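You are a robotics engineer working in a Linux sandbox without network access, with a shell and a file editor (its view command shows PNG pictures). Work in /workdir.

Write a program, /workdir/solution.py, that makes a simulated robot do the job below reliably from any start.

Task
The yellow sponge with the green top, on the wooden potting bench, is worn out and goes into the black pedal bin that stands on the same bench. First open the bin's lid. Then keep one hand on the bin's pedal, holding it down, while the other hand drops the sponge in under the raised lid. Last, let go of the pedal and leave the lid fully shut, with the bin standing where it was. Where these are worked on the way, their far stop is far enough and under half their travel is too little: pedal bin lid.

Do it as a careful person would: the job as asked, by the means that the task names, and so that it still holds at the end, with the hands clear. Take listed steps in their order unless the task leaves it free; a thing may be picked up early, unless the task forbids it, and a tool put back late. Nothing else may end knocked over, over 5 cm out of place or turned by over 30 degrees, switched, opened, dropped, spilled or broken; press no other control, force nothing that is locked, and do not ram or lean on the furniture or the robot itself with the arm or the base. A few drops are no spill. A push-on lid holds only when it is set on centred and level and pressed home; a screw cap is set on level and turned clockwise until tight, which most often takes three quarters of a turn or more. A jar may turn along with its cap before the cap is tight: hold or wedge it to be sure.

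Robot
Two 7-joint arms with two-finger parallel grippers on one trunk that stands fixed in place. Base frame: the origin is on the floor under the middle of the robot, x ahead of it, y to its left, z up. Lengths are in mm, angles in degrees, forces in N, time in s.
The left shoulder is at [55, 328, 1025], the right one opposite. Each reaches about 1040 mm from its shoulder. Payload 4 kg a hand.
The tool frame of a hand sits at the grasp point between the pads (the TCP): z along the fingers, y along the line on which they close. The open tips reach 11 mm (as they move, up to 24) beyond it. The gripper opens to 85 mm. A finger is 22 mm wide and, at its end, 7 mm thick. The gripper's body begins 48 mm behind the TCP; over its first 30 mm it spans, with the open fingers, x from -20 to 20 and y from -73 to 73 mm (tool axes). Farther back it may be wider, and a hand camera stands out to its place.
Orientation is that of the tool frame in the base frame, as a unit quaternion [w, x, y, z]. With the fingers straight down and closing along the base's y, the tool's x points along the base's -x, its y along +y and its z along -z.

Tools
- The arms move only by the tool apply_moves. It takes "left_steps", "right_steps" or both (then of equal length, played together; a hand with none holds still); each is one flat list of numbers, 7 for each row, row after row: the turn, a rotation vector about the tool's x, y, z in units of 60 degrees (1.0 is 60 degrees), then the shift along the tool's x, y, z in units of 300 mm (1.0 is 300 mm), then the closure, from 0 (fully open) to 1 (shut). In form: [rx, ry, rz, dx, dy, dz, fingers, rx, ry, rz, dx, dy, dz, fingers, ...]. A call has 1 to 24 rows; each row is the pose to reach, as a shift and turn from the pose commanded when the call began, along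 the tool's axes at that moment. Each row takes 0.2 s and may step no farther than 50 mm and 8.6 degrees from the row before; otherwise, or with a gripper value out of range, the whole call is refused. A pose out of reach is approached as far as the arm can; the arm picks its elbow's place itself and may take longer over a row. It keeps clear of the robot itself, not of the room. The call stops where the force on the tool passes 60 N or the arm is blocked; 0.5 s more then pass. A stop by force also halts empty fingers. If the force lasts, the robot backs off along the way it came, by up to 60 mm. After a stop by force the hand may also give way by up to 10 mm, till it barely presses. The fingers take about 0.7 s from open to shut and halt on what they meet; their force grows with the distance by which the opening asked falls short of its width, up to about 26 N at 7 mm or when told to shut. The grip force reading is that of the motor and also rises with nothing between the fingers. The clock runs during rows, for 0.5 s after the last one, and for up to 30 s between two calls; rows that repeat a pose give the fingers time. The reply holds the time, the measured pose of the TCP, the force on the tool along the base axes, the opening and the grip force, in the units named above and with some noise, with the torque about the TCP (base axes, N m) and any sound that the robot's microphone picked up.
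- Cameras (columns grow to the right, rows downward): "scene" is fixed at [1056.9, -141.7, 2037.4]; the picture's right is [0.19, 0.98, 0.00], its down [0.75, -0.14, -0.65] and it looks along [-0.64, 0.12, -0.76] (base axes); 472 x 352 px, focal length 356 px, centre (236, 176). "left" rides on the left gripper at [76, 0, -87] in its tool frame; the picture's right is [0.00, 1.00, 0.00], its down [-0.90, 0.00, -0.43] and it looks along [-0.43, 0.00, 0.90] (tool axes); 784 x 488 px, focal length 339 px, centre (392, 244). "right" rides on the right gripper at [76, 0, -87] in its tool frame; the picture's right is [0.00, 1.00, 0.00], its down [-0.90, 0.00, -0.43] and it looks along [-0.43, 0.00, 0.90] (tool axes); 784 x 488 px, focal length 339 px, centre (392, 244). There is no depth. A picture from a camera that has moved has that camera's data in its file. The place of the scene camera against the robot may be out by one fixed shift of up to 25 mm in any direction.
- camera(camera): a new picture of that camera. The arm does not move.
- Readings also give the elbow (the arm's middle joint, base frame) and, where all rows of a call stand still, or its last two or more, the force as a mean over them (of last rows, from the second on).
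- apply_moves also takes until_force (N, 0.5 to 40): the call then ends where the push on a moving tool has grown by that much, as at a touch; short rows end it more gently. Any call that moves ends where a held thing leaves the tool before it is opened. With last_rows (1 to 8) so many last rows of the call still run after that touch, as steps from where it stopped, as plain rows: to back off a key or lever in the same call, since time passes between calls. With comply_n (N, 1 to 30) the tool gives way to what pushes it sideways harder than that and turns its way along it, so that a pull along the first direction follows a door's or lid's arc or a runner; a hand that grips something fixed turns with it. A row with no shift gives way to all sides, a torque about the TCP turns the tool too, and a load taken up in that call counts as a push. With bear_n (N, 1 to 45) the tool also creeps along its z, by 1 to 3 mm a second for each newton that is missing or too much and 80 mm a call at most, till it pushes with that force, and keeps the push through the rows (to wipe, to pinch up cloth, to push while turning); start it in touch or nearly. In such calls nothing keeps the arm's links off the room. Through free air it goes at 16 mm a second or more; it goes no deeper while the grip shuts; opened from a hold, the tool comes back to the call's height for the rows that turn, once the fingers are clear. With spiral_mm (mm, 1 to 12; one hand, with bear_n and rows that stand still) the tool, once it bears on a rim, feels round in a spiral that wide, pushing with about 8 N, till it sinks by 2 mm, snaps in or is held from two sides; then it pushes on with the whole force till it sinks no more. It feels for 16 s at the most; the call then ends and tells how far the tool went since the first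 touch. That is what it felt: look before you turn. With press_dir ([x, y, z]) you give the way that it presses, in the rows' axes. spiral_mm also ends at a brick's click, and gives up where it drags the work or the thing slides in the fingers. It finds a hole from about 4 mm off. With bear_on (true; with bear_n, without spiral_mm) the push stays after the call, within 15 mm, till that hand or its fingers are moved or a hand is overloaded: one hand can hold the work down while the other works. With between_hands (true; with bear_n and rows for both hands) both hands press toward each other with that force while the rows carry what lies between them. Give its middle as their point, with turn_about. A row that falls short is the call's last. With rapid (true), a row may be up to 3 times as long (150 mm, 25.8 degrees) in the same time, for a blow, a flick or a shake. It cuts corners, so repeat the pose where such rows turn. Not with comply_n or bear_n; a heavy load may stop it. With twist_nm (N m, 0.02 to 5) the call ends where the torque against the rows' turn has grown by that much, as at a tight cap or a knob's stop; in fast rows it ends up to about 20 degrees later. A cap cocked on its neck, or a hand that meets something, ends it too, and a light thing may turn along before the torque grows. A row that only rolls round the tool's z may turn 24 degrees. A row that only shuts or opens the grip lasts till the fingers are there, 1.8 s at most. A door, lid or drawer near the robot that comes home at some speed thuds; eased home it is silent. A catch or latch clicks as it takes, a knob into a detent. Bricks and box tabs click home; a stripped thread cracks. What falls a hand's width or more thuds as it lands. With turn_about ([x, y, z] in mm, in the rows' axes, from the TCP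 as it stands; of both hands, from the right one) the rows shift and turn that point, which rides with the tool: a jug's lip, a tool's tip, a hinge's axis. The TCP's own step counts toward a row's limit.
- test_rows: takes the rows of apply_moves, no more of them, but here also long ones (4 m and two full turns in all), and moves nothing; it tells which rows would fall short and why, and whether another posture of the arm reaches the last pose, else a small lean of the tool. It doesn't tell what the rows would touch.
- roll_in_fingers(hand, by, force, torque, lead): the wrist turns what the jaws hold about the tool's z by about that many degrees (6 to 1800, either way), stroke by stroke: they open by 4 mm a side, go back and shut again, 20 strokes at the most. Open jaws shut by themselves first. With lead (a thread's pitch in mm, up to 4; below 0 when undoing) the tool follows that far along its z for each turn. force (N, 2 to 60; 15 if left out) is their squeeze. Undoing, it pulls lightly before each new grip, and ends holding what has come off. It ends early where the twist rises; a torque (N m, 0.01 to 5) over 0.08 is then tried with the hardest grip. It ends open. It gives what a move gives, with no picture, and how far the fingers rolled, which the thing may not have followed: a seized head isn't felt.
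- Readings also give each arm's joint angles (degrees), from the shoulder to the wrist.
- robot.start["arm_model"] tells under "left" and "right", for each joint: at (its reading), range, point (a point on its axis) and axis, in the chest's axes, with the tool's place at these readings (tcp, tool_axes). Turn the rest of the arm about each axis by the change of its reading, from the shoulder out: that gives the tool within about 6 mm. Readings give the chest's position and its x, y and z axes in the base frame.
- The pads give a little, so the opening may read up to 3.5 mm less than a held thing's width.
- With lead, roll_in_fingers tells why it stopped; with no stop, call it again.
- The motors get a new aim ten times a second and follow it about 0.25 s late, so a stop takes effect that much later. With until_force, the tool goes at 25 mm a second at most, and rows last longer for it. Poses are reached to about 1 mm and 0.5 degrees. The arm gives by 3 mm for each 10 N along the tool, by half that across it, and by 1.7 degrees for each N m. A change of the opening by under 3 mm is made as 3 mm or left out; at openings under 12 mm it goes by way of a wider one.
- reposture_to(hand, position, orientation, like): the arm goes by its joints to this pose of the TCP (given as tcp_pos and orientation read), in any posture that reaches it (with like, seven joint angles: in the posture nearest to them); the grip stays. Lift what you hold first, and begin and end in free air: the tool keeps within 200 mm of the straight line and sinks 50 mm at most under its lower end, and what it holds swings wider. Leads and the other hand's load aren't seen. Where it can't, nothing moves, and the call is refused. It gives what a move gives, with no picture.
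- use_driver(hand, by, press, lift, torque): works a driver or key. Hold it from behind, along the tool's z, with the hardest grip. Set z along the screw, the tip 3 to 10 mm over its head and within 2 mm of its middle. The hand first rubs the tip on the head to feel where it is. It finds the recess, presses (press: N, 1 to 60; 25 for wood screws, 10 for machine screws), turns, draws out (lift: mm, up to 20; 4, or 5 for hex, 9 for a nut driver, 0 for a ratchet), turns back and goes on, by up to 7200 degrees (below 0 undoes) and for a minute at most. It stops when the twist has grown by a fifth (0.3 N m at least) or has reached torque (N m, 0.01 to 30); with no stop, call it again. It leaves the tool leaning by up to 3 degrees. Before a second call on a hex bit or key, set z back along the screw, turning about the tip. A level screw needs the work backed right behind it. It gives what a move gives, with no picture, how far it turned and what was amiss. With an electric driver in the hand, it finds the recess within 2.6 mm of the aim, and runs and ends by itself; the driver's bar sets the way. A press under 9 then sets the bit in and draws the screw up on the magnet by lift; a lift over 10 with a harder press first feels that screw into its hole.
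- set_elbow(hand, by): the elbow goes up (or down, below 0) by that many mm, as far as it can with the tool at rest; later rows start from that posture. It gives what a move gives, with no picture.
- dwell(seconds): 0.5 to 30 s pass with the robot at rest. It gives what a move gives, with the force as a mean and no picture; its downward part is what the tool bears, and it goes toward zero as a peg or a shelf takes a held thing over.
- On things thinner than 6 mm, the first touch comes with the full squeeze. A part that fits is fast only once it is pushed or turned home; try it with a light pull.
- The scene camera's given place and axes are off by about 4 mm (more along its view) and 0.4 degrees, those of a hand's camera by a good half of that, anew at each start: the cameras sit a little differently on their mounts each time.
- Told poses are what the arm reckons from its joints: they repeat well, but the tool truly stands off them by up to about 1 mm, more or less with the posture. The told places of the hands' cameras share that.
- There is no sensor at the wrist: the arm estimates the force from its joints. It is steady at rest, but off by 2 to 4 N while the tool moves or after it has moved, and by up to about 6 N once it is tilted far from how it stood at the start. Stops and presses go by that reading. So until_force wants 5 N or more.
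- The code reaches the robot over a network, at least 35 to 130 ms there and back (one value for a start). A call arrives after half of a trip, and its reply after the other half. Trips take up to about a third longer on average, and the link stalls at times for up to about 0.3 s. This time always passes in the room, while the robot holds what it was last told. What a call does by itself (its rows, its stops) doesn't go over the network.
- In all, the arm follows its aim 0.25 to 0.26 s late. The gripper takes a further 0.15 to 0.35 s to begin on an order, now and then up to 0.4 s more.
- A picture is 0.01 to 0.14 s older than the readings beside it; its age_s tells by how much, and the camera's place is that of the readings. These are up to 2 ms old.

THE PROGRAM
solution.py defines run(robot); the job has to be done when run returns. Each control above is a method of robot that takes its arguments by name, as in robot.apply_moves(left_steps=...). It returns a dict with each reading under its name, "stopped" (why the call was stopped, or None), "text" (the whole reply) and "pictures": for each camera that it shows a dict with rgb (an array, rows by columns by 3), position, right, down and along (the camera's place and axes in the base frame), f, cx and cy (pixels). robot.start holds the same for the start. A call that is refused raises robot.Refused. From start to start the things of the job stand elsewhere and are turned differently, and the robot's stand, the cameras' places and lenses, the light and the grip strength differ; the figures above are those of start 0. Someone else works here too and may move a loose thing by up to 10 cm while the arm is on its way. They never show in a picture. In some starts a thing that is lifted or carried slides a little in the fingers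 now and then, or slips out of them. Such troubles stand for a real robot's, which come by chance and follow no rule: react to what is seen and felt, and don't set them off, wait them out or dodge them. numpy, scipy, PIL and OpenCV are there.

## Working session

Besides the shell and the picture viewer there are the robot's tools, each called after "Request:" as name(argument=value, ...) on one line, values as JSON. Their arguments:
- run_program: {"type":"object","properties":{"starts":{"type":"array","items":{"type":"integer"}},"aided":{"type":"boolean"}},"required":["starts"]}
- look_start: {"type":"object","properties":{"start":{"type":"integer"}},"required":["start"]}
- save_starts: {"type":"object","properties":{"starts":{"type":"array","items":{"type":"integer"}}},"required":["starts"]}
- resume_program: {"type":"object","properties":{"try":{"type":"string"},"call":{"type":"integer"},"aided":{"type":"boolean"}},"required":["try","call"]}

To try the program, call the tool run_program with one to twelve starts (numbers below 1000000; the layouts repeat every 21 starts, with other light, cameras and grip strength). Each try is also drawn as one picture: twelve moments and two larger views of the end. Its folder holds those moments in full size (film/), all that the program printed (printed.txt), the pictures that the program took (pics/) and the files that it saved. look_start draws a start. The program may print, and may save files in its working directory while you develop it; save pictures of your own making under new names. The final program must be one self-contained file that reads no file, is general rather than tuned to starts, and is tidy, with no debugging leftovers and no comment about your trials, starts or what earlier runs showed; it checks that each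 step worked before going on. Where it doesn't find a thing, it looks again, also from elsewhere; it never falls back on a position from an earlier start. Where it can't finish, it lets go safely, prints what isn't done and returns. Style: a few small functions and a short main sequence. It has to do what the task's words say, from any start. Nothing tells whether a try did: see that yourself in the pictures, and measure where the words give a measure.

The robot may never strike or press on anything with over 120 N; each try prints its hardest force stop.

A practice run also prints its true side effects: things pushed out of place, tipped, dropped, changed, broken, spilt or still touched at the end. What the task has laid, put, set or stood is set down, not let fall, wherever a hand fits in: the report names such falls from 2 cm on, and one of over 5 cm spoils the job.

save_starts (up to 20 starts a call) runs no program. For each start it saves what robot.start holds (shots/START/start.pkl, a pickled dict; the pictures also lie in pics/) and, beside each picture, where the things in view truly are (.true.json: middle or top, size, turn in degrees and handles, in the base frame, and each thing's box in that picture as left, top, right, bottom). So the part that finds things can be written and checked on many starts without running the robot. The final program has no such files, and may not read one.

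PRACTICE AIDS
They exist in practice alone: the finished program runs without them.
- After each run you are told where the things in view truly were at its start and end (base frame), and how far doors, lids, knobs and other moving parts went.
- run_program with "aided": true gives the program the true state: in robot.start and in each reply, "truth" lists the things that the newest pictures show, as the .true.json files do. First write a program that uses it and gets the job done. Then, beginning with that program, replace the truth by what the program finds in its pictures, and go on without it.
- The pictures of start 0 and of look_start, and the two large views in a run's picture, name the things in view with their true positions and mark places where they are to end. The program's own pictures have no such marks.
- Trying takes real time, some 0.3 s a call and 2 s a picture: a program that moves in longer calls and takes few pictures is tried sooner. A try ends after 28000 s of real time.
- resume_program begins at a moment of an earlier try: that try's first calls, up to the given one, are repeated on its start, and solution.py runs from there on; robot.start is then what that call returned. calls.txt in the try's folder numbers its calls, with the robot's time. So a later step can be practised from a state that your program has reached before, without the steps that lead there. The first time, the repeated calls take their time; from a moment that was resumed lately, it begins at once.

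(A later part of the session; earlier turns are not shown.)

View /workdir/pics/m_scene_0.png

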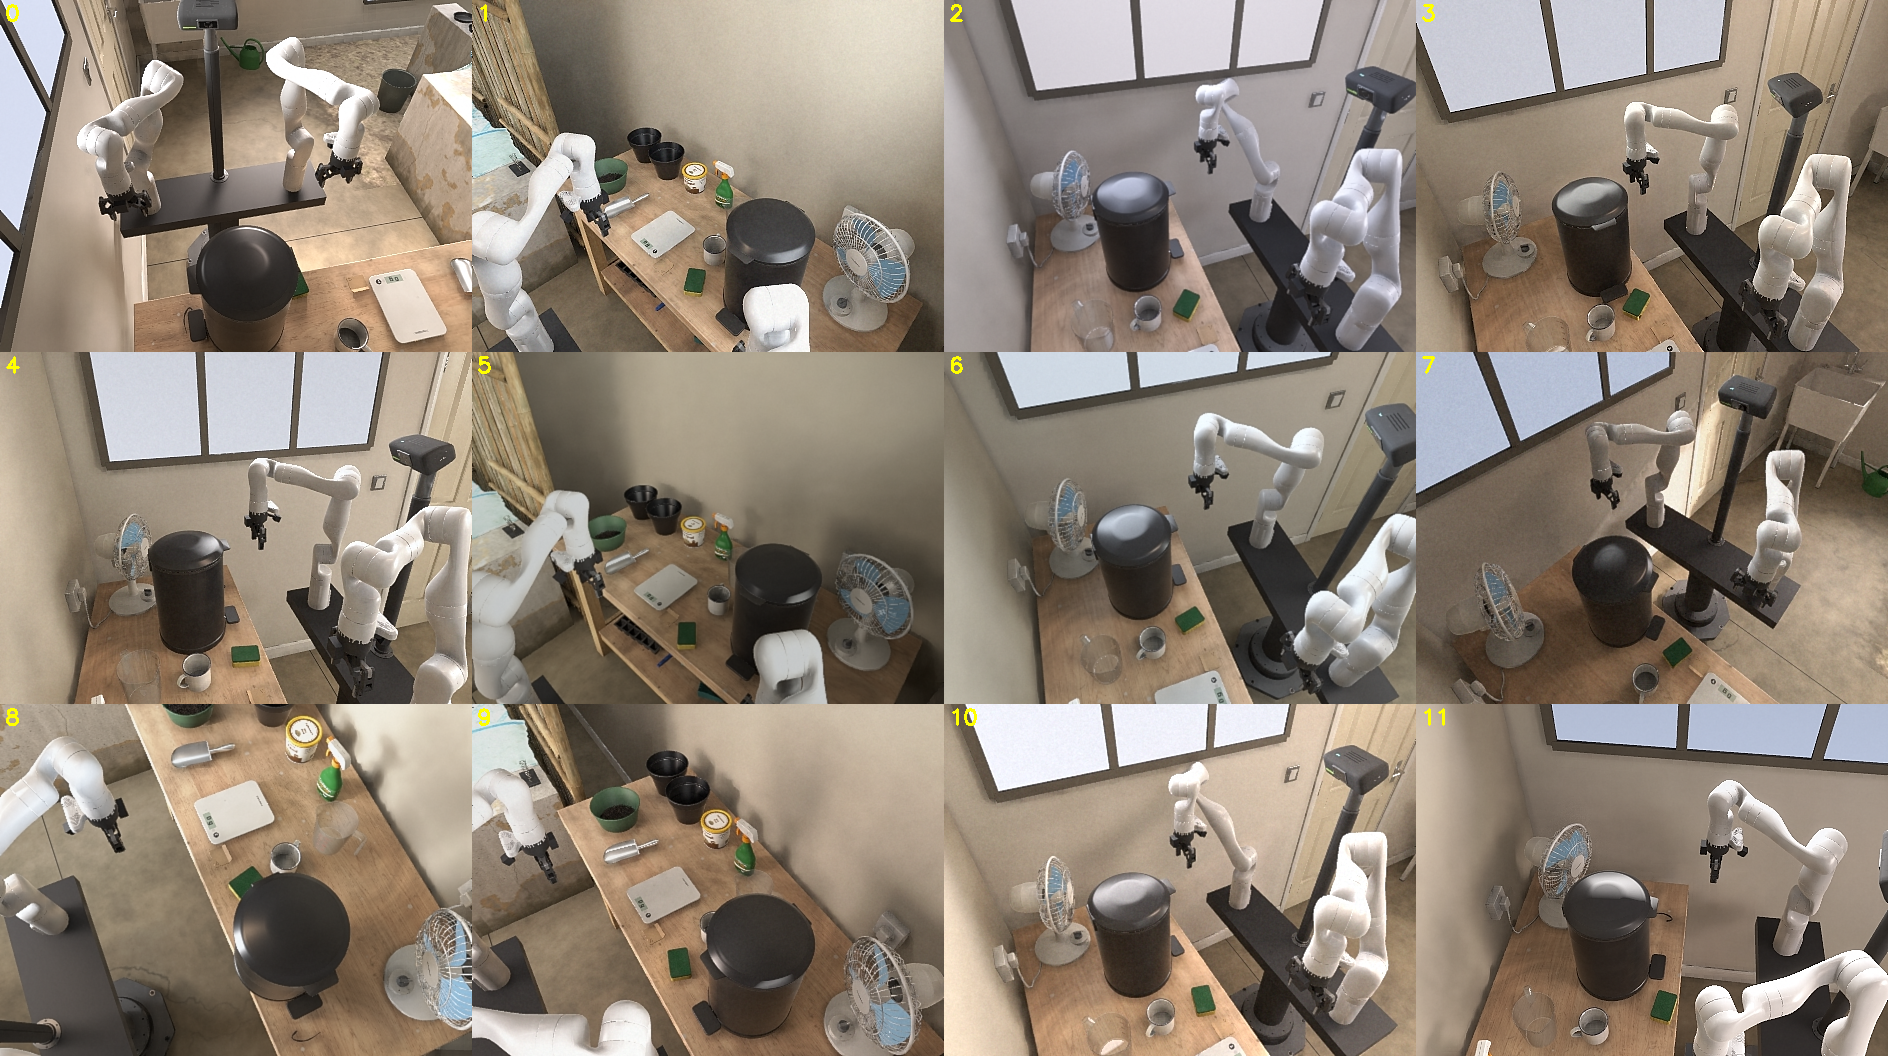

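View /workdir/pics/m_scene_1.png

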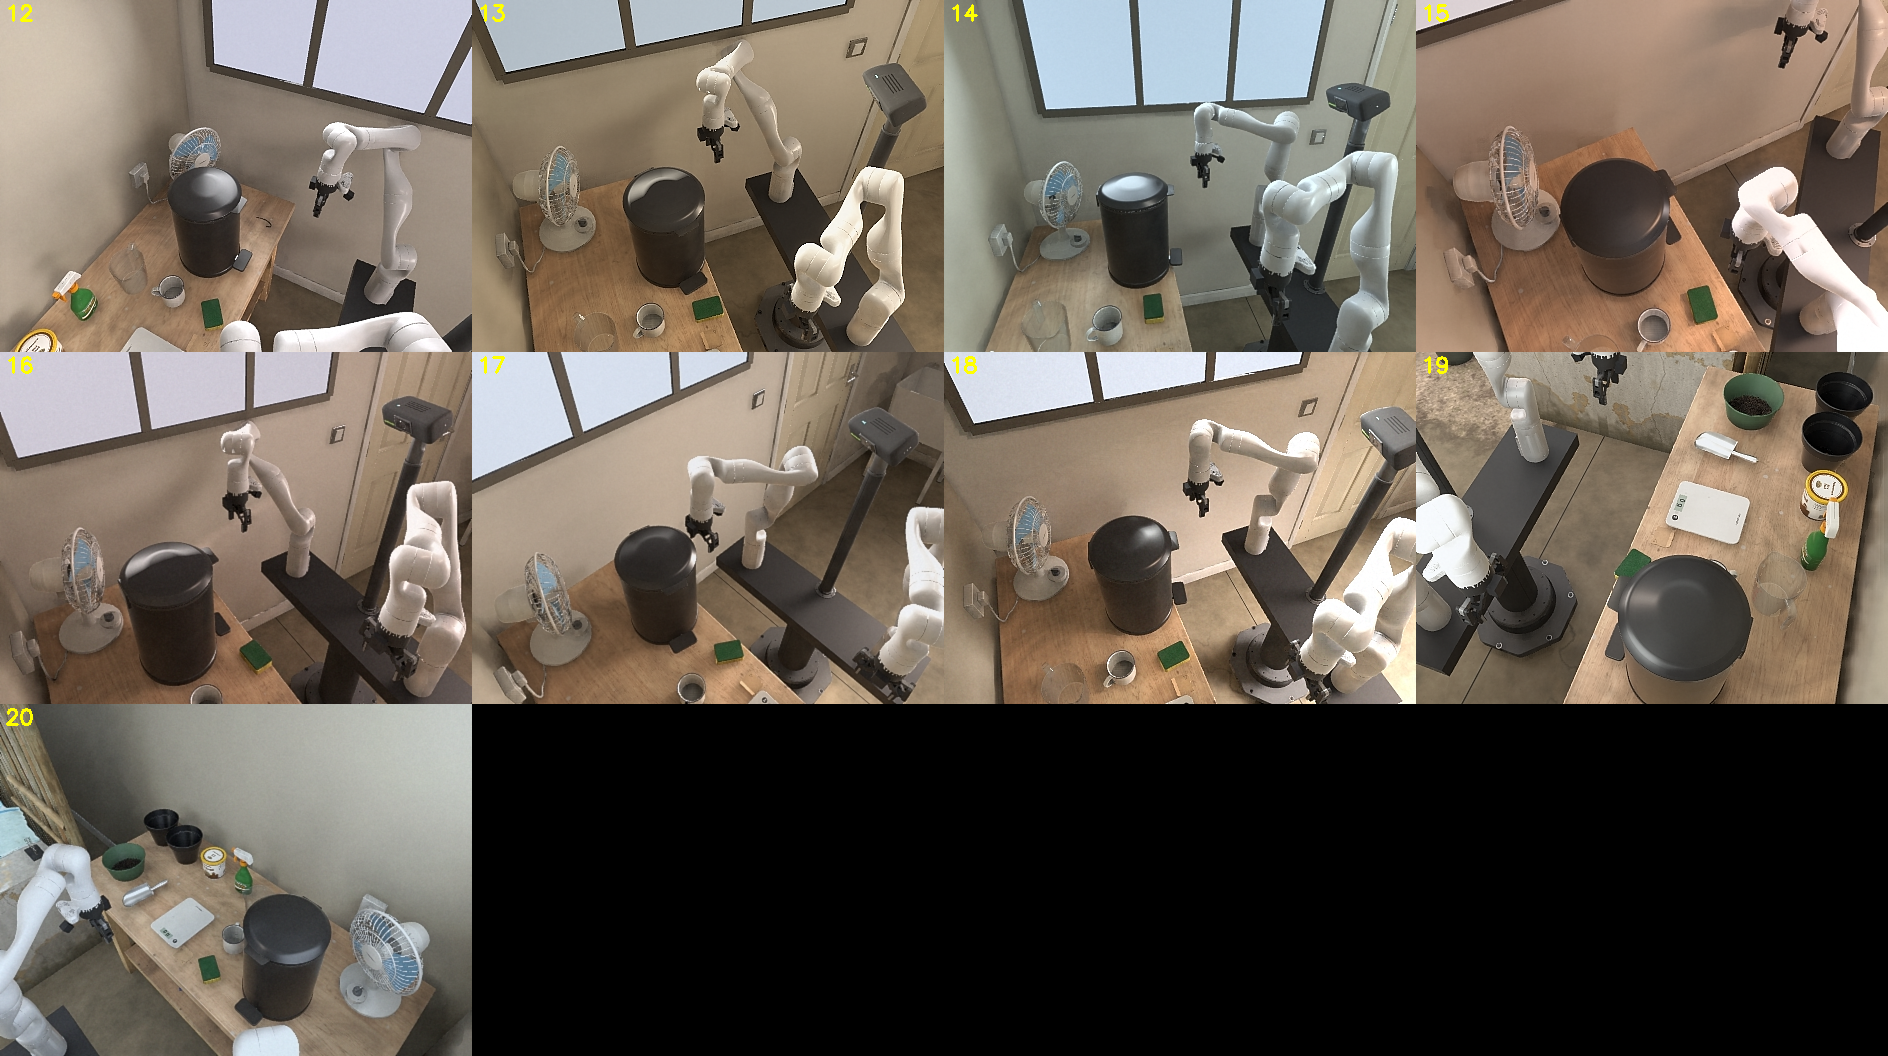

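View /workdir/pics/m_right_0.png

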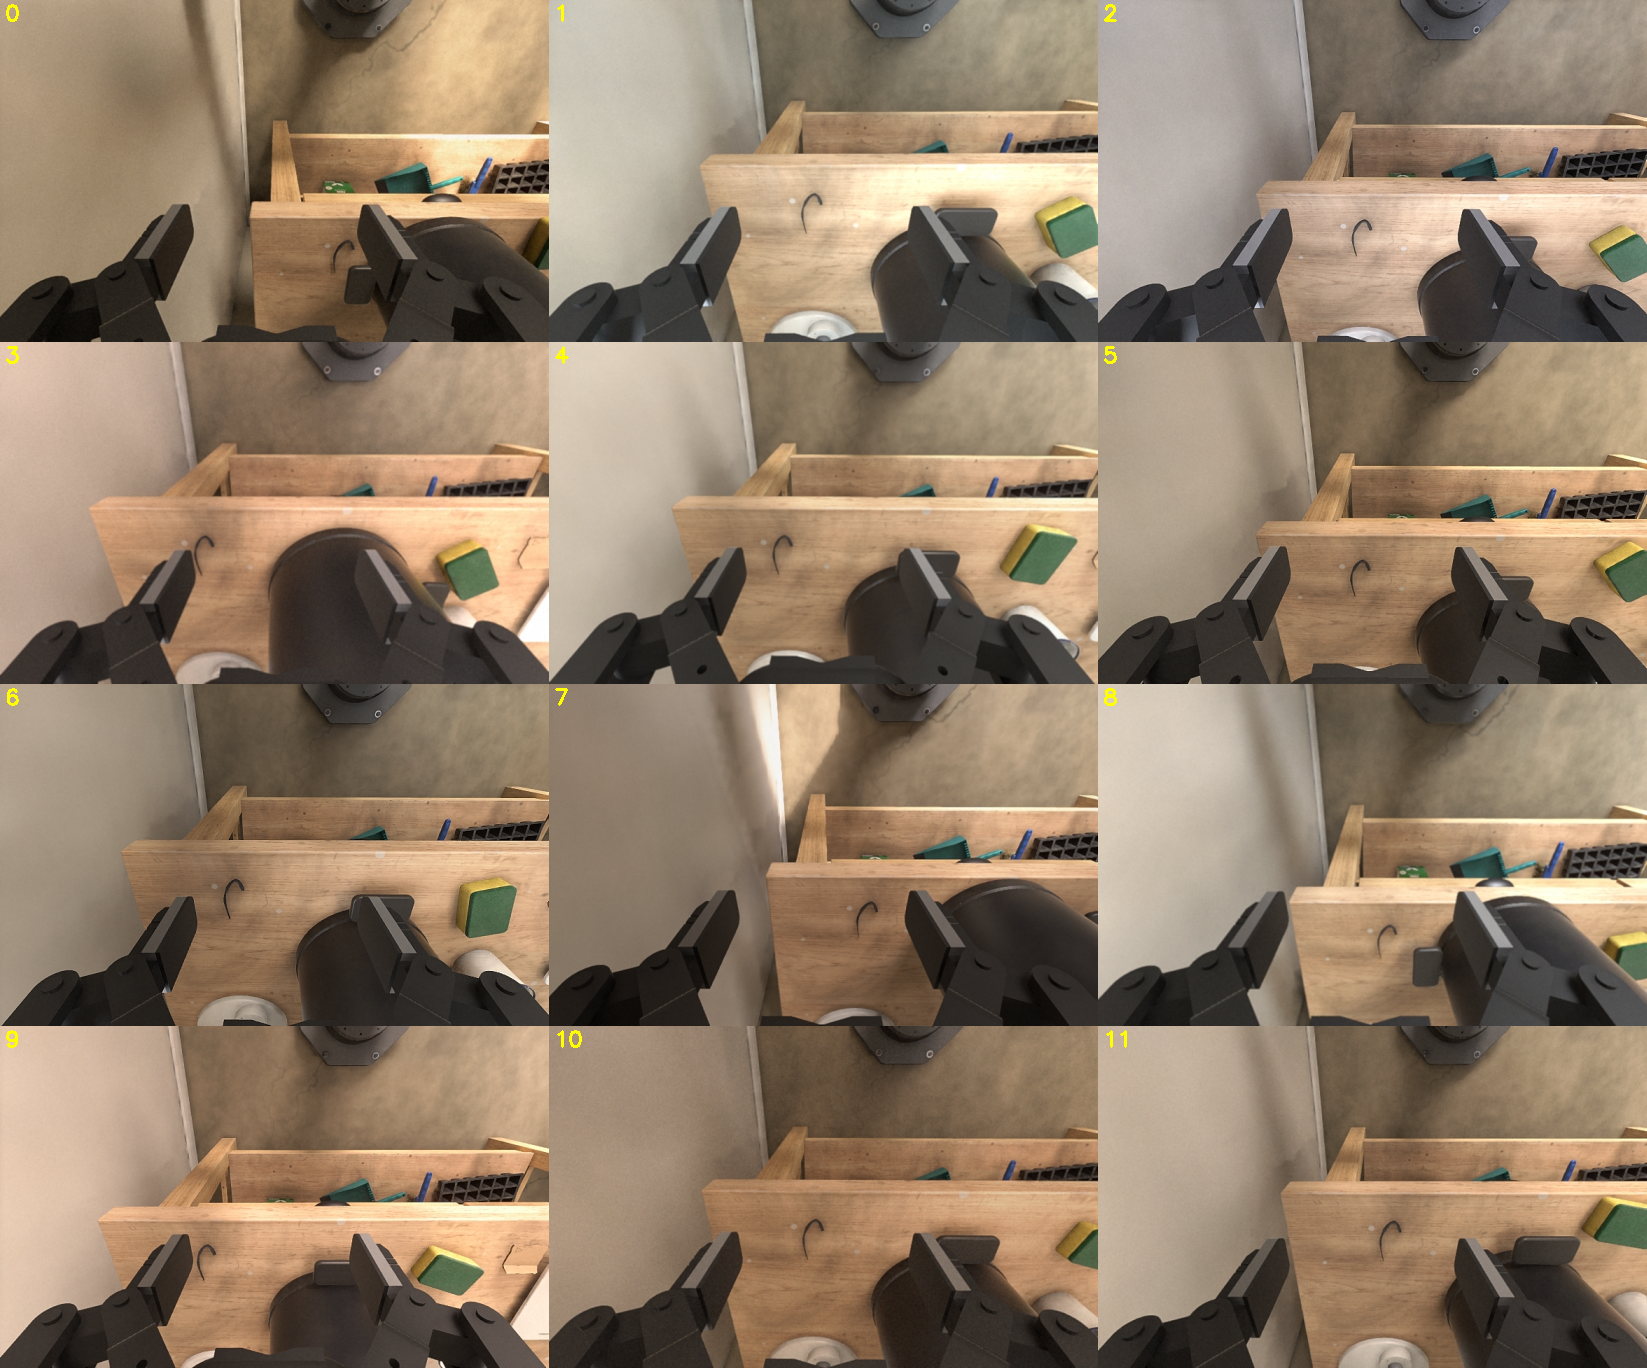

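Request:
look_start(start=15)

```text
time: 0.0
left_tcp_pos: [373.6, 335.6, 1129.2]
left_orientation: [0.0, 0.0, 1.0, 0.0]
left_contact_force: [0.0, 0.0, 0.0]
left_moment: [0.0, 0.0, 0.0]
left_width: 85.3
left_gripper_force: 0.0
left_joint angles: [109.1, -33.2, 66.5, 92.8, 30.8, 100.2, 139.5]
left_elbow: [141.9, 540.0, 1379.9]
right_tcp_pos: [373.3, -335.1, 1129.4]
right_orientation: [0.0, 0.0, 1.0, 0.0]
right_contact_force: [0.0, 0.0, 0.0]
right_moment: [0.0, 0.0, 0.0]
right_width: 85.3
right_gripper_force: 0.0
right_joint angles: [116.8, -42.0, 60.0, 92.7, 37.4, 107.4, 128.2]
right_elbow: [193.0, -573.9, 1340.8]
chest position: [-0.1, -0.0, 1024.9]
chest axes: [[1.0, 0.0, 0.0], [0.0, 1.0, 0.0], [0.0, 0.0, 1.0]]
pictures: runs/003_start15/pics/000_scene.png, runs/003_start15/pics/000_right.png, runs/003_start15/pics/000_left.png
```

View /workdir/runs/003_start15/pics/000_scene.png

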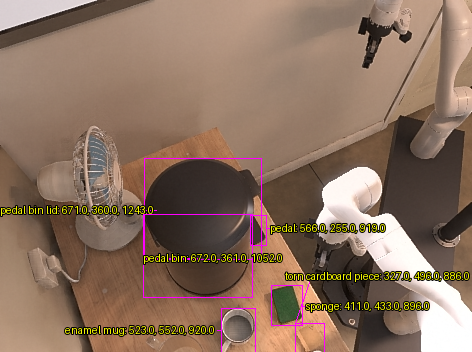

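```bash
cd /workdir; python3 -c "
import pickle, json
for i in range(21):
    s=pickle.load(open(f'shots/{i}/start.pkl','rb'))
    print(i,s['left_joint angles'],s['left_elbow'],s['right_joint angles'],s['right_elbow'])
for i in range(40):
    s=pickle.load(open(f'shots/{i}/start.pkl','rb'))
    p=s['pictures']['right']; q=s['pictures']['left']
    print(i,p['position'],p['along'],p['f'],q['position'],q['f'],s['pictures']['scene']['f'])
"
```

```text
0 [-106.7, -14.6, -83.5, 89.8, -14.7, 91.9, -157.4] [82.0, 219.1, 1430.1] [-109.7, -22.0, -76.3, 89.9, -21.5, 95.2, -147.5] [105.0, -173.0, 1412.8]
1 [-109.4, -21.4, -76.9, 89.8, -20.9, 94.8, -148.4] [103.1, 177.0, 1414.0] [116.9, -42.1, 60.0, 92.7, 37.3, 107.3, 128.2] [193.0, -573.9, 1341.0]
2 [-109.3, -21.4, -76.9, 89.9, -20.9, 94.8, -148.4] [103.0, 176.0, 1414.1] [116.9, -41.9, 60.0, 92.7, 37.5, 107.4, 128.2] [192.9, -573.0, 1342.2]
3 [-106.6, -14.7, -83.4, 89.8, -14.5, 91.9, -157.1] [81.9, 218.9, 1429.9] [-109.7, -22.0, -76.3, 89.9, -21.6, 95.2, -147.6] [106.0, -173.1, 1412.9]
4 [-106.6, -14.7, -83.4, 89.8, -14.6, 91.9, -157.1] [82.0, 219.0, 1429.9] [-109.7, -22.0, -76.3, 89.9, -21.5, 95.2, -147.5] [105.8, -173.0, 1412.8]
5 [-109.4, -21.4, -76.8, 89.8, -20.9, 94.8, -148.5] [103.1, 176.1, 1414.2] [116.9, -42.0, 60.0, 92.7, 37.3, 107.3, 128.2] [193.1, -574.0, 1341.0]
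6 [-106.6, -14.7, -83.5, 89.7, -14.5, 91.9, -157.0] [82.0, 219.1, 1430.0] [-109.7, -22.0, -76.3, 89.9, -21.5, 95.1, -147.6] [104.8, -173.0, 1412.9]
7 [-106.6, -14.6, -83.4, 89.8, -14.6, 91.9, -157.0] [81.0, 219.0, 1429.9] [-109.8, -22.0, -76.3, 89.9, -21.5, 95.2, -147.6] [106.2, -172.8, 1413.0]
8 [-106.6, -14.6, -83.4, 89.8, -14.6, 91.9, -157.0] [82.3, 219.0, 1430.0] [-109.7, -22.0, -76.3, 89.9, -21.5, 95.1, -147.5] [105.8, -172.8, 1412.9]
9 [-106.6, -14.7, -83.3, 89.8, -14.7, 91.9, -157.1] [81.9, 219.0, 1429.9] [-109.7, -22.0, -76.3, 89.9, -21.5, 95.1, -147.6] [106.0, -173.0, 1413.0]
10 [-109.4, -21.3, -76.8, 89.9, -20.9, 94.9, -148.4] [103.0, 177.0, 1415.1] [116.9, -42.0, 60.0, 92.7, 37.4, 107.4, 128.2] [192.9, -573.9, 1341.2]
11 [-106.6, -14.6, -83.4, 89.8, -14.6, 91.9, -157.1] [82.1, 218.9, 1430.1] [-109.7, -22.0, -76.3, 89.8, -21.5, 95.1, -147.6] [105.0, -173.1, 1412.9]
12 [-109.3, -21.4, -76.9, 89.9, -20.9, 94.8, -148.4] [103.0, 177.0, 1414.0] [116.8, -42.0, 60.0, 92.7, 37.4, 107.4, 128.1] [193.0, -574.0, 1341.1]
13 [-109.3, -21.3, -76.9, 89.9, -20.9, 94.8, -148.4] [103.1, 176.9, 1414.0] [116.9, -42.0, 60.0, 92.7, 37.4, 107.4, 128.2] [192.9, -573.9, 1341.1]
14 [-106.6, -14.6, -83.4, 89.8, -14.5, 91.9, -157.1] [82.2, 219.1, 1429.9] [-109.7, -22.0, -76.3, 89.9, -21.5, 95.1, -147.6] [105.1, -173.0, 1413.0]
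15 [109.1, -33.2, 66.5, 92.8, 30.8, 100.2, 139.5] [141.9, 540.0, 1379.9] [116.8, -42.0, 60.0, 92.7, 37.4, 107.4, 128.2] [193.0, -573.9, 1340.8]
16 [-109.3, -21.4, -76.9, 89.7, -20.8, 94.8, -148.4] [102.9, 176.1, 1414.1] [116.9, -42.0, 60.2, 92.7, 37.4, 107.4, 128.2] [192.9, -574.0, 1340.9]
17 [-106.6, -14.6, -83.4, 89.8, -14.6, 91.9, -157.0] [82.0, 219.0, 1430.1] [-109.6, -22.0, -76.4, 90.0, -21.4, 95.1, -147.5] [104.9, -172.9, 1413.0]
18 [-106.6, -14.7, -83.4, 89.8, -14.6, 91.9, -157.1] [82.1, 218.9, 1430.0] [-109.7, -22.0, -76.3, 89.9, -21.5, 95.2, -147.5] [105.1, -173.0, 1413.0]
19 [-106.6, -14.6, -83.4, 89.8, -14.6, 91.9, -157.1] [82.0, 219.0, 1429.9] [-109.7, -22.0, -76.3, 89.9, -21.5, 95.2, -147.5] [106.1, -172.9, 1413.2]
20 [-109.3, -21.3, -76.9, 89.9, -20.9, 94.8, -148.4] [102.9, 177.0, 1414.1] [116.9, -41.9, 60.0, 92.7, 37.4, 107.4, 128.2] [193.0, -573.0, 1340.9]
0 [ 297.8 -334.5 1215.9] [ 0.4318  0.0013 -0.9019] 338.6 [ 296.9  334.9 1216.6] 338.6 356.4
1 [ 298.3 -333.9 1215.8] [ 0.4307  0.0044 -0.9025] 338.6 [ 297.3  335.9 1217. ] 338.6 345.6
2 [ 298.2 -335.5 1216.4] [ 0.4318 -0.0018 -0.902 ] 338.6 [ 298.4  335.2 1216.4] 338.6 317.0
3 [ 298.6 -335.1 1215.7] [ 0.4313  0.0023 -0.9022] 338.6 [ 298.1  335.8 1216.5] 338.6 337.1
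4 [ 298.2 -335.9 1214.8] [ 0.4306 -0.0012 -0.9026] 338.6 [ 298.4  335.  1216.9] 338.6 325.2
5 [ 297.6 -334.3 1215.9] [ 0.4296  0.0037 -0.903 ] 338.6 [ 297.2  335.4 1216.9] 338.6 342.1
6 [ 297.6 -334.8 1215.2] [ 0.4329  0.0011 -0.9014] 338.6 [ 297.5  334.9 1217.1] 338.6 346.3
7 [ 298.6 -334.6 1215.6] [ 0.4315 -0.0014 -0.9021] 338.6 [ 296.8  336.  1217.1] 338.6 311.2
8 [ 298.9 -335.3 1215.9] [ 4.316e-01  1.000e-04 -9.021e-01] 338.6 [ 297.9  336.4 1216.8] 338.6 447.4
9 [ 298.1 -336.  1215.9] [ 4.316e-01  3.000e-04 -9.021e-01] 338.6 [ 298.4  335.  1216.4] 338.6 409.7
10 [ 298.4 -334.9 1215.9] [ 0.4317  0.0014 -0.902 ] 338.6 [ 297.3  336.3 1216.7] 338.6 338.0
11 [ 297.6 -335.8 1216.1] [ 0.433  -0.0012 -0.9013] 338.6 [ 298.5  334.7 1216.9] 338.6 483.6
12 [ 298.4 -336.1 1215.8] [ 0.4297 -0.0027 -0.903 ] 338.6 [ 298.6  335.9 1216.8] 338.6 323.2
13 [ 297.8 -336.1 1215.9] [ 0.4298  0.0023 -0.9029] 338.6 [ 298.5  334.8 1216.8] 338.6 450.0
14 [ 298.  -334.7 1215.8] [ 4.321e-01  3.000e-04 -9.018e-01] 338.6 [ 297.2  335.6 1216.8] 338.6 298.8
15 [ 296.7 -335.6 1215.8] [ 4.298e-01 -1.000e-04 -9.029e-01] 338.6 [ 298.6  334.6 1215.6] 338.6 433.9
16 [ 297.3 -334.9 1215.5] [ 0.4278 -0.0013 -0.9038] 338.6 [ 297.5  334.8 1217.1] 338.6 371.7
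17 [ 298.2 -335.2 1215.2] [ 0.4297  0.0011 -0.903 ] 338.6 [ 298.   336.1 1216.5] 338.6 366.7
18 [ 296.9 -335.2 1215.9] [ 0.4295  0.0024 -0.9031] 338.6 [ 297.6  334.8 1216.8] 338.6 351.0
19 [ 297.8 -336.1 1215.7] [ 0.4307  0.0015 -0.9026] 338.6 [ 298.5  335.6 1216.8] 338.6 483.6
20 [ 298.1 -334.9 1215.9] [ 0.4305 -0.002  -0.9026] 338.6 [ 297.8  336.1 1216.8] 338.6 347.7
21 [ 298.4 -333.9 1216.2] [ 0.4325  0.0017 -0.9017] 338.6 [ 297.   335.8 1216.9] 338.6 344.3
22 [ 296.8 -335.9 1215.4] [ 0.4302  0.002  -0.9028] 338.6 [ 298.   334.3 1216.8] 338.6 322.5
23 [ 296.9 -335.1 1216. ] [ 4.302e-01 -6.000e-04 -9.028e-01] 338.6 [ 297.8  333.8 1216.7] 338.6 334.0
24 [ 297.2 -335.4 1215.7] [ 0.4311  0.0012 -0.9023] 338.6 [ 298.   334.2 1217.2] 338.6 478.7
25 [ 298.7 -335.6 1215.7] [ 0.433   0.0031 -0.9014] 338.6 [ 297.9  335.9 1216.5] 338.6 409.4
26 [ 295.8 -335.8 1215.9] [ 0.4299 -0.0016 -0.9028] 338.6 [ 298.1  334.3 1216.2] 338.6 458.5
27 [ 297.5 -334.9 1215.8] [ 0.4323 -0.0012 -0.9017] 338.6 [ 297.2  335.  1216.9] 338.6 455.6
28 [ 298.1 -334.5 1215.9] [ 4.324e-01 -2.000e-04 -9.017e-01] 338.6 [ 296.9  336.5 1217. ] 338.6 282.8
29 [ 298.3 -334.8 1216.1] [ 4.320e-01 -6.000e-04 -9.019e-01] 338.6 [ 297.2  335.7 1216.7] 338.6 309.3
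30 [ 297.7 -335.9 1216. ] [ 4.316e-01  3.000e-04 -9.021e-01] 338.6 [ 298.   334.9 1216.9] 338.6 361.4
31 [ 298.5 -335.4 1215.9] [ 4.291e-01  9.000e-04 -9.032e-01] 338.6 [ 298.1  335.6 1216.7] 338.6 322.8
32 [ 298.4 -335.1 1215.9] [ 0.4322  0.0022 -0.9018] 338.6 [ 297.   336.1 1216.6] 338.6 373.1
33 [ 297.3 -336.  1215.8] [ 4.317e-01  2.000e-04 -9.020e-01] 338.6 [ 297.6  334.6 1216.6] 338.6 369.4
34 [ 297.7 -335.7 1216.2] [ 0.4292  0.0022 -0.9031] 338.6 [ 298.8  335.9 1217. ] 338.6 314.8
35 [ 297.6 -334.8 1215.9] [ 4.316e-01 -3.000e-04 -9.020e-01] 338.6 [ 297.4  335.  1216.6] 338.6 343.4
36 [ 298.2 -334.7 1215.9] [ 4.306e-01 -3.000e-04 -9.026e-01] 338.6 [ 297.5  336.7 1216.9] 338.6 333.6
37 [ 297.6 -336.  1215.9] [ 0.4302 -0.0011 -0.9027] 338.6 [ 298.6  335.1 1216.7] 338.6 446.9
38 [ 297.8 -335.8 1215.7] [ 0.4305 -0.0014 -0.9025] 338.6 [ 298.6  335.2 1216.9] 338.6 345.9
39 [ 298.4 -334.8 1215.8] [ 4.314e-01 -1.000e-04 -9.021e-01] 338.6 [ 297.9  336.5 1217.4] 338.6 337.7
```

```bash
cd /workdir; mkdir -p dev; cat > dev/kin.py <<'E'
import numpy as np
from scipy.spatial.transform import Rotation as Rot
UP=np.array([0,0,1.])
def unit(v):
    v=np.asarray(v,float); return v/np.linalg.norm(v,axis=-1,keepdims=True)
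class Arm:
    def __init__(s,start,side):
        m=start['arm_model'][side]; s.side=side
        C=np.array(start['chest axes']).T; c=np.array(start['chest position'])
        s.at=np.radians(m['at']); s.lo,s.hi=np.radians(m['range']).T
        s.point=np.array(m['point'])@C.T+c; s.axis=unit(np.array(m['axis'])@C.T)
        s.tcp=C@m['tcp']+c; s.rot=Rot.from_matrix(C@np.array(m['tool_axes']).T).as_matrix()
    def fk(s,q):
        q=np.atleast_2d(q); R=np.tile(np.eye(3),(len(q),1,1)); t=np.zeros((len(q),3)); P=[];A=[]
        for i in range(7):
            P.append(R@s.point[i]+t); A.append(R@s.axis[i])
            R=R@Rot.from_rotvec(np.outer(q[:,i]-s.at[i],s.axis[i])).as_matrix()
            t=P[-1]-R@s.point[i]
        return R@s.tcp+t,R@s.rot,np.stack(P,1),np.stack(A,1)
    def ik(s,pos,rot,q,steps=40):
        q=np.array(np.atleast_2d(q),float)
        for _ in range(steps):
            p,R,P,A=s.fk(q)
            e=np.hstack([(pos-p)/300,Rot.from_matrix(rot@R.transpose(0,2,1)).as_rotvec()])
            J=np.concatenate([np.cross(A,p[:,None]-P)/300,A],2)
            d=(J@np.linalg.solve(J.transpose(0,2,1)@J+1e-3*np.eye(6),e[...,None]))[...,0]
            q=np.clip(q+d/np.maximum(1,np.abs(d).max(1,keepdims=True)/.4),s.lo+.08,s.hi-.08)
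        return q,np.abs(e).max(1)<3e-3
E
python3 -c "
import sys; sys.path.insert(0,'dev')
from kin import *
import pickle
np.set_printoptions(precision=1,suppress=True,linewidth=150)
s0=pickle.load(open('shots/0/start.pkl','rb'))
for side in ['left','right']:
    a=Arm(s0,side)
    for i in [0,1,15]:
        s=pickle.load(open(f'shots/{i}/start.pkl','rb'))
        p,R,P,A=a.fk(np.radians(s[side+'_joint angles'])); print(side,i,p,s[side+'_tcp_pos'],P[0,3],s[side+'_elbow'])
    p,R,P,A=a.fk(np.zeros(7)); print(p,R,P,A)
    p,R,P,A=a.fk(np.radians([0,20,170,90,0,70,0])); print(p,R,P)
"

```

```text
left 0 [[ 373.6  334.9 1129.5]] [373.6, 335.1, 1129.4] [  81.7  219.5 1430.6] [82.0, 219.1, 1430.1]
left 1 [[ 374.1  335.5 1129.7]] [374.0, 335.3, 1129.6] [ 103.2  176.4 1414.5] [103.1, 177.0, 1414.0]
left 15 [[ 373.9  335.4 1129.7]] [373.6, 335.6, 1129.2] [ 142.6  540.2 1380.3] [141.9, 540.0, 1379.9]
[[  60.1  328.9 2069.6]] [[[-1.  0. -0.]
  [-0. -1.  0.]
  [-0.  0.  1.]]] [[[  60.   330.1  896.6]
  [  60.   335.4 1025. ]
  [  60.   341.9 1235.4]
  [  60.   335.6 1445.8]
  [  60.1  329.2 1654.2]
  [  60.1  329.  1760.1]
  [  60.1  328.9 1927.5]]] [[[ 0.  0. -1.]
  [-0.  1.  0.]
  [-0.  0.  1.]
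  [-0.  1. -0.]
  [ 0.  0.  1.]
  [-0.  1. -0.]
  [-0.  0.  1.]]]
[[-282.4  427.7 1287.8]] [[[-0.8  0.2 -0.6]
  [ 0.2  1.   0.1]
  [ 0.6 -0.1 -0.8]]] [[[  60.   330.1  896.6]
  [  60.   335.4 1025. ]
  [ 131.9  341.9 1222.7]
  [ 204.8  348.2 1420.1]
  [  13.   390.7 1489.8]
  [ -85.   409.2 1525.5]
  [-191.8  419.3 1396.9]]]
right 0 [[ 373.5 -334.8 1129.4]] [373.5, -335.0, 1129.4] [ 105.4 -172.6 1412.8] [105.0, -173.0, 1412.8]
right 1 [[ 373.5 -334.5 1129.4]] [373.5, -334.6, 1129.4] [ 193.3 -573.9 1340.9] [193.0, -573.9, 1341.0]
right 15 [[ 373.5 -335.6 1129.6]] [373.3, -335.1, 1129.4] [ 192.7 -573.7 1341.4] [193.0, -573.9, 1340.8]
[[  60.  -328.7 2069.6]] [[[-1. -0. -0.]
  [ 0. -1. -0.]
  [-0. -0.  1.]]] [[[  60.  -329.9  896.6]
  [  60.  -335.3 1025. ]
  [  60.  -341.6 1235.4]
  [  60.  -335.2 1445.7]
  [  59.9 -328.9 1654.2]
  [  59.9 -328.7 1760.1]
  [  60.  -328.6 1927.6]]] [[[ 0.  0.  1.]
  [-0.  1.  0.]
  [ 0. -0. -1.]
  [-0.  1.  0.]
  [ 0.  0. -1.]
  [ 0.  1.  0.]
  [ 0.  0. -1.]]]
[[-282.2 -427.3 1287.8]] [[[-0.8 -0.2 -0.6]
  [-0.2  1.  -0.1]
  [ 0.6  0.1 -0.8]]] [[[  60.  -329.9  896.6]
  [  60.  -335.3 1025. ]
  [ 132.  -341.6 1222.7]
  [ 205.  -347.9 1420. ]
  [  13.2 -390.4 1489.9]
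  [ -84.9 -408.9 1525.5]
  [-191.7 -419.  1396.9]]]
```

```bash
cd /workdir; cat > dev/base.py <<'E'
np.set_printoptions(precision=1,suppress=True,linewidth=170)
class Bot:
    def __init__(s,robot):
        s.robot=robot; s.last=robot.start; s.grip={'left':0,'right':0}
    def call(s,name,**k):
        s.last=getattr(s.robot,name)(**k); return s.last
    def pose(s,side):
        return np.array(s.last[side+'_tcp_pos']),Rot.from_quat(s.last[side+'_orientation'],scalar_first=True).as_matrix()
    def q(s,side): return np.radians(s.last[side+'_joint angles'])
    def line(s,side,pos,rot=None,grip=None,step=40,**k):
        p,R=s.pose(side); rot=R if rot is None else rot
        if grip is not None: s.grip[side]=grip
        d=R.T@(np.array(pos)-p); w=np.degrees(Rot.from_matrix(R.T@rot).as_rotvec())
        n=int(max(np.ceil(np.linalg.norm(d)/step),np.ceil(np.linalg.norm(w)/7),1))
        rows=[x for i in range(1,n+1) for x in [*(w*i/n/60),*(d*i/n/300),s.grip[side]]]
        return s.call('apply_moves',**{side+'_steps':[float(x) for x in rows]},**k)
    def goq(s,arm,q):
        p,R,_,_=arm.fk(q)
        return s.call('reposture_to',hand=arm.side,position=p[0].tolist(),orientation=Rot.from_matrix(R[0]).as_quat(scalar_first=True).tolist(),like=np.degrees(q).tolist())
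def frame(z,x):
    z=unit(z); x=unit(np.array(x,float)-np.dot(x,z)*z); return np.stack([x,np.cross(z,x),z],1)
E
cat dev/kin.py dev/base.py > solution.py; cat >> solution.py <<'E'
def run(robot):
    b=Bot(robot); A={s:Arm(robot.start,s) for s in('left','right')}
    def go(side,pos,R,seed):
        q,ok=A[side].ik(np.array(pos,float),R,np.radians(seed)); t=b.last['time']
        try:
            r=b.goq(A[side],q[0]); print(side,ok,np.degrees(q[0]),'->',r[side+'_joint angles'],r[side+'_tcp_pos'],r['stopped'],round(r['time']-t,1))
        except robot.Refused as e: print('refused',side,np.degrees(q[0]),e)
    R=frame([1,0,-1],[0,0,1])
    go('right',[420,-335,1420],R,[0,0,0,90,0,60,0])
    print(b.last['text'])
    go('left',[420,335,1420],R,[0,0,0,90,0,60,0])
    for c in('left','right','scene'): b.call('camera',camera=c)
    print(b.last['text'], b.last.keys())
    go('right',[380,-150,1150],frame([0,0,-1],[1,0,0]),[0,0,0,90,0,60,0])
    go('left',[380,150,1200],frame([.42,-.9,0],[1,0,0]),[-40,0,0,90,0,60,0])
    b.call('camera',camera='left')
    go('right',[380,-150,1150],frame([0,0,-1],[0,1,0]),[0,0,0,90,0,60,90])
    b.call('camera',camera='left')
    r=b.line('right',[380,-150,1150],grip=1); print(r['text'],r['pictures'].keys())
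    b.call('camera',camera='left')
    th=np.radians(40); Rp=frame([np.sin(th),0,-np.cos(th)],[0,1,0])
    go('right',[480,-120,1000],Rp,np.degrees(b.q('right')))
    go('left',[560,250,1200],frame([.1,-.9,.1],[0,0,1]),[-40,0,0,90,0,60,0])
    for c in('left','right'): b.call('camera',camera=c)
    r=b.line('right',[518,-120,960]);print(r['right_joint angles'])
    for i in range(24):
        p,_=b.pose('right')
        r=b.line('right',p-[0,0,3]); print(r['right_tcp_pos'],r['right_contact_force'],r['right_moment'],r['stopped'],[(t['name'],t.get('now')) for t in r.get('truth',[]) if 'now' in t])
        if abs(r['right_contact_force'][2])>35: break
    for c in('left','right','scene'): b.call('camera',camera=c)
    for i in range(12):
        p,_=b.pose('right')
        r=b.line('right',p+[0,0,6]); print(r['right_tcp_pos'],r['right_contact_force'],r['stopped'],[(t['name'],t.get('now')) for t in r.get('truth',[]) if 'now' in t])
E
```

```text
(no output)
```

Request:
run_program(starts=[1], aided=true)

```text
start 1: the program crashed; ended at 11 s after 5 calls; force stops 0; side effects: none; picture: runs/004_start1/film.png
truly, at the start (base frame, mm): pedal bin lid middle [679.0, -120.0, 1243.0], turned to -0.0 degrees (shut 0.0, open 94.0); pedal middle [530.0, -120.0, 919.0], turned to -0.0 degrees (shut 0.0, open 6.0); sponge middle [561.0, 76.0, 896.0]; pedal bin middle [680.0, -120.0, 1052.0], turned -90.0 degrees; kitchen scale tare button middle [544.0, 285.0, 899.0], slid to -0.0 (shut 0.0, open 2.0); curved rim offcut middle [541.0, -356.0, 882.0], turned 0.0 degrees; torn cardboard piece middle [532.0, 219.0, 886.0], turned 0.0 degrees; kitchen scale middle [630.0, 340.0, 889.0], turned -90.0 degrees; soil scoop middle [620.0, 580.0, 901.0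], turned -10.0 degrees; enamel mug middle [710.0, 120.0, 920.0], turned 30.0 degrees
truly, at the end (base frame, mm): pedal bin lid middle [679.0, -120.0, 1243.0], turned to -0.0 degrees (shut 0.0, open 94.0); pedal middle [530.0, -120.0, 919.0], turned to -0.0 degrees (shut 0.0, open 6.0); sponge middle [561.0, 76.0, 896.0]; pedal bin middle [680.0, -120.0, 1052.0], turned -90.0 degrees; curved rim offcut middle [541.0, -356.0, 882.0], turned 0.0 degrees
truly, parts that move: pedal bin lid turns from 0 (shut) to 94 (open) degrees: -0 at the start, -0 to -0 on the way, -0 at the end; pedal turns from 0 (shut) to 6 (open) degrees: -0 at the start, -0 to -0 on the way, -0 at the end; kitchen scale tare button slides from 0 (shut) to 2 (open) mm: -0 at the start, -0 to -0 on the way, -0 at the end
right [ True] [ -0.5 -13.4   1.   62.8  -0.9  85.6   1.3] -> [108.6, -39.7, 55.9, 90.2, 33.8, 105.4, 119.1] [369.4, -339.7, 1158.6] stopped (right hand): the arm was blocked (upper arm on something outside); the commanded pose is now the measured one 2.2
time: 2.2
left_tcp_pos: [374.8, 335.4, 1129.3]
left_orientation: [0.001, 0.001, 1.0, 0.0]
left_contact_force: [-0.3, -1.8, -2.3]
left_moment: [0.25, -0.06, 0.06]
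left_width: 85.0
left_gripper_force: 0.1
left_joint angles: [-109.3, -21.4, -76.9, 89.8, -20.9, 94.8, -148.4]
left_elbow: [103.0, 175.9, 1413.9]
right_tcp_pos: [369.4, -339.7, 1158.6]
right_orientation: [0.024, 0.126, 0.991, 0.042]
right_contact_force: [-1.8, 0.3, 1.3]
right_moment: [-0.06, -0.26, -0.18]
right_width: 85.0
right_gripper_force: 0.1
right_joint angles: [108.6, -39.7, 55.9, 90.2, 33.8, 105.4, 119.1]
right_elbow: [152.0, -578.0, 1352.1]
the right upper arm leant on something, up to 55 N
chest position: [0.6, 0.3, 1024.8]
chest axes: [[1.0, 0.0, -0.0008], [0.0, 1.0, -0.0004], [0.0008, 0.0004, 1.0]]
hardest press of base, trunk or arm so far: 51 N
stops so far: 1
stopped (right hand): the arm was blocked (upper arm on something outside); the commanded pose is now the measured one
left [ True] [ -0.5 -13.4   1.1  62.8  -0.9  85.6   1.4] -> [-2.5, -13.6, 0.2, 63.0, -2.0, 85.5, 2.1] [419.8, 335.0, 1419.8] None 8.3
taken dict_keys(['stopped', 'text', 'taken', 'truth', 'pictures'])
Traceback (most recent call last):
  File "solution.py", line 63, in run
    go('right',[380,-150,1150],frame([0,0,-1],[1,0,0]),[0,0,0,90,0,60,0])
    ~~^^^^^^^^^^^^^^^^^^^^^^^^^^^^^^^^^^^^^^^^^^^^^^^^^^^^^^^^^^^^^^^^^^^
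  File "solution.py", line 53, in go
    q,ok=A[side].ik(np.array(pos,float),R,np.radians(seed)); t=b.last['time']
                                                               ~~~~~~^^^^^^^^
KeyError: 'time'
```

View /workdir/runs/004_start1/film.png

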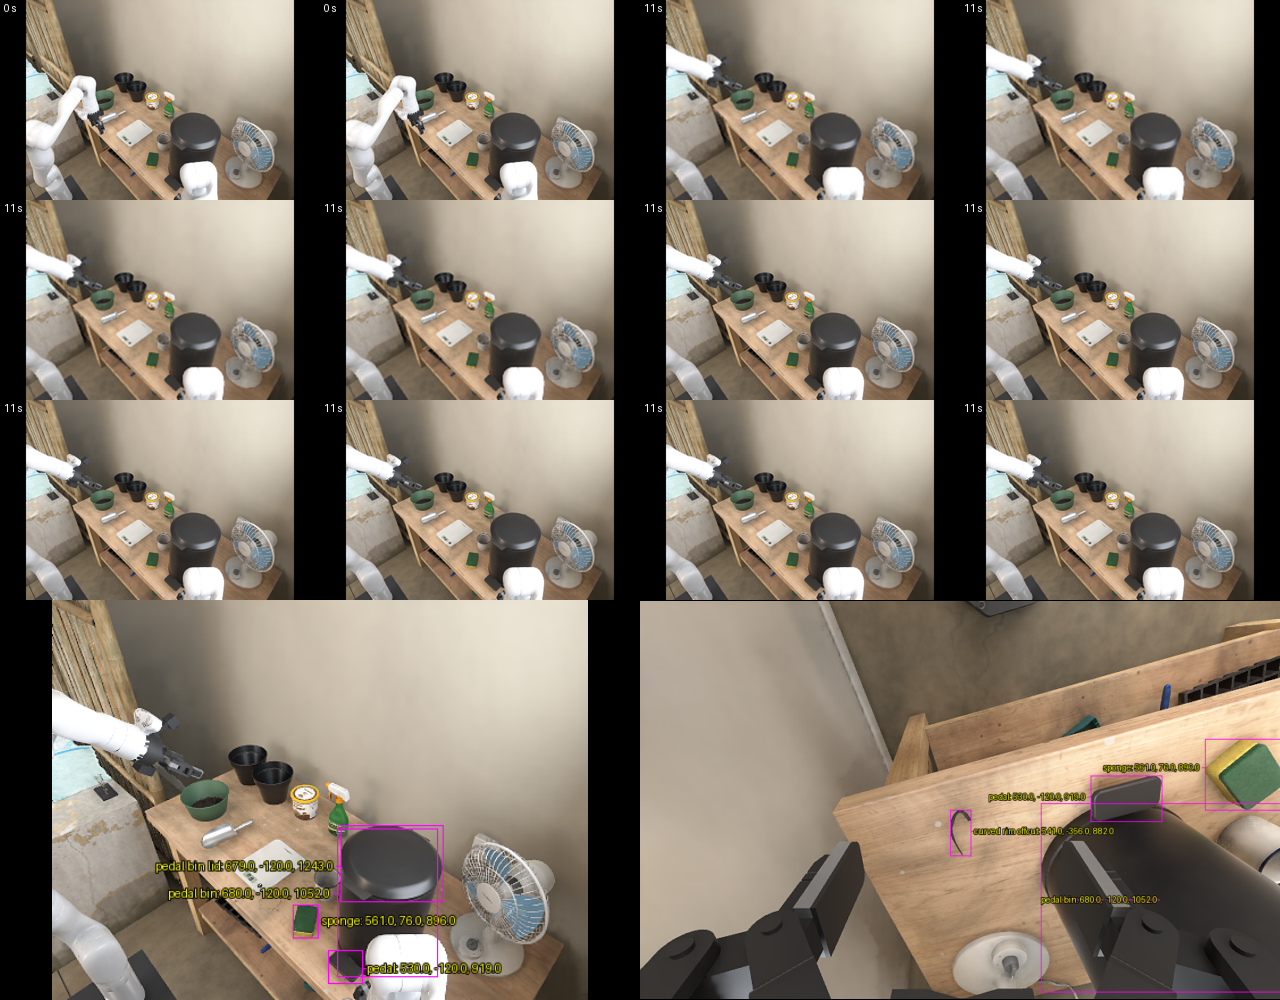

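```bash
cd /workdir; ls -R runs/004_start1; cat runs/004_start1/calls.txt | cut -c1-250
```

```text
runs/004_start1:
calls.txt
film
film.png
pics
printed.txt
solution.py

runs/004_start1/film:
00_0s.png
01_0s.png
02_11s.png
03_11s.png
04_11s.png
05_11s.png
06_11s.png
07_11s.png
08_11s.png
09_11s.png
10_11s.png
11_11s.png

runs/004_start1/pics:
000_left.json
000_left.png
000_right.json
000_right.png
000_scene.json
000_scene.png
004_left.json
004_left.png
005_right.json
005_right.png
006_scene.json
006_scene.png
1 2.2 s reposture_to
2 10.5 s reposture_to
3 10.7 s camera
4 10.8 s camera
5 10.9 s camera
```

```bash
cd /workdir; cat > dev/viz.py <<'E'
import numpy as np, cv2, json, pickle
def load(path):
    p={k:np.array(v) for k,v in json.load(open(path[:-4]+'.json')).items()}
    p['rgb']=cv2.imread(path)[:,:,::-1].copy(); return p
def proj(p,X):
    d=np.asarray(X,float)-p['position']; z=d@p['along']
    return np.stack([p['cx']+p['f']*(d@p['right'])/z,p['cy']+p['f']*(d@p['down'])/z],-1),z
def back(p,u,v,z):
    d=p['along']+(u-p['cx'])/p['f']*p['right']+(v-p['cy'])/p['f']*p['down']
    return p['position']+d*(z-p['position'][2])/d[2]
def ortho(p,z=880,x=(200,1200),y=(-900,900),s=2):
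    X,Y=np.meshgrid(np.arange(x[1],x[0],-s),np.arange(y[1],y[0],-s),indexing='ij')
    uv,d=proj(p,np.stack([X,Y,X*0+z],-1)); uv[d<=0]=-1
    im=cv2.remap(p['rgb'],uv[...,0].astype('f4')-.5,uv[...,1].astype('f4')-.5,cv2.INTER_LINEAR)[:,:,::-1].copy()
    for a in range(x[0],x[1],100): cv2.line(im,(0,int((x[1]-a)/s)),(im.shape[1],int((x[1]-a)/s)),(255,255,0),1); cv2.putText(im,str(a),(2,int((x[1]-a)/s)-2),0,.4,(0,0,255))
    for a in range(y[0],y[1],100): cv2.line(im,(int((y[1]-a)/s),0),(int((y[1]-a)/s),im.shape[0]),(255,255,0),1); cv2.putText(im,str(a),(int((y[1]-a)/s)+2,12),0,.4,(0,0,255))
    return im
def mont(ims,cols):
    ims=list(ims)
    while len(ims)%cols: ims.append(np.zeros_like(ims[0]))
    return np.vstack([np.hstack(ims[i:i+cols]) for i in range(0,len(ims),cols)])
E
python3 -c "
import sys; sys.path.insert(0,'dev')
from viz import *
s=pickle.load(open('shots/1/start.pkl','rb'))['pictures']
s15=pickle.load(open('shots/15/start.pkl','rb'))['pictures']
cv2.imwrite('pics/o.png',mont([ortho(s['scene']),ortho(s['right'],0),ortho(s15['scene']),ortho(s15['right'],0)],2))
"

```

```text
(no output)
```

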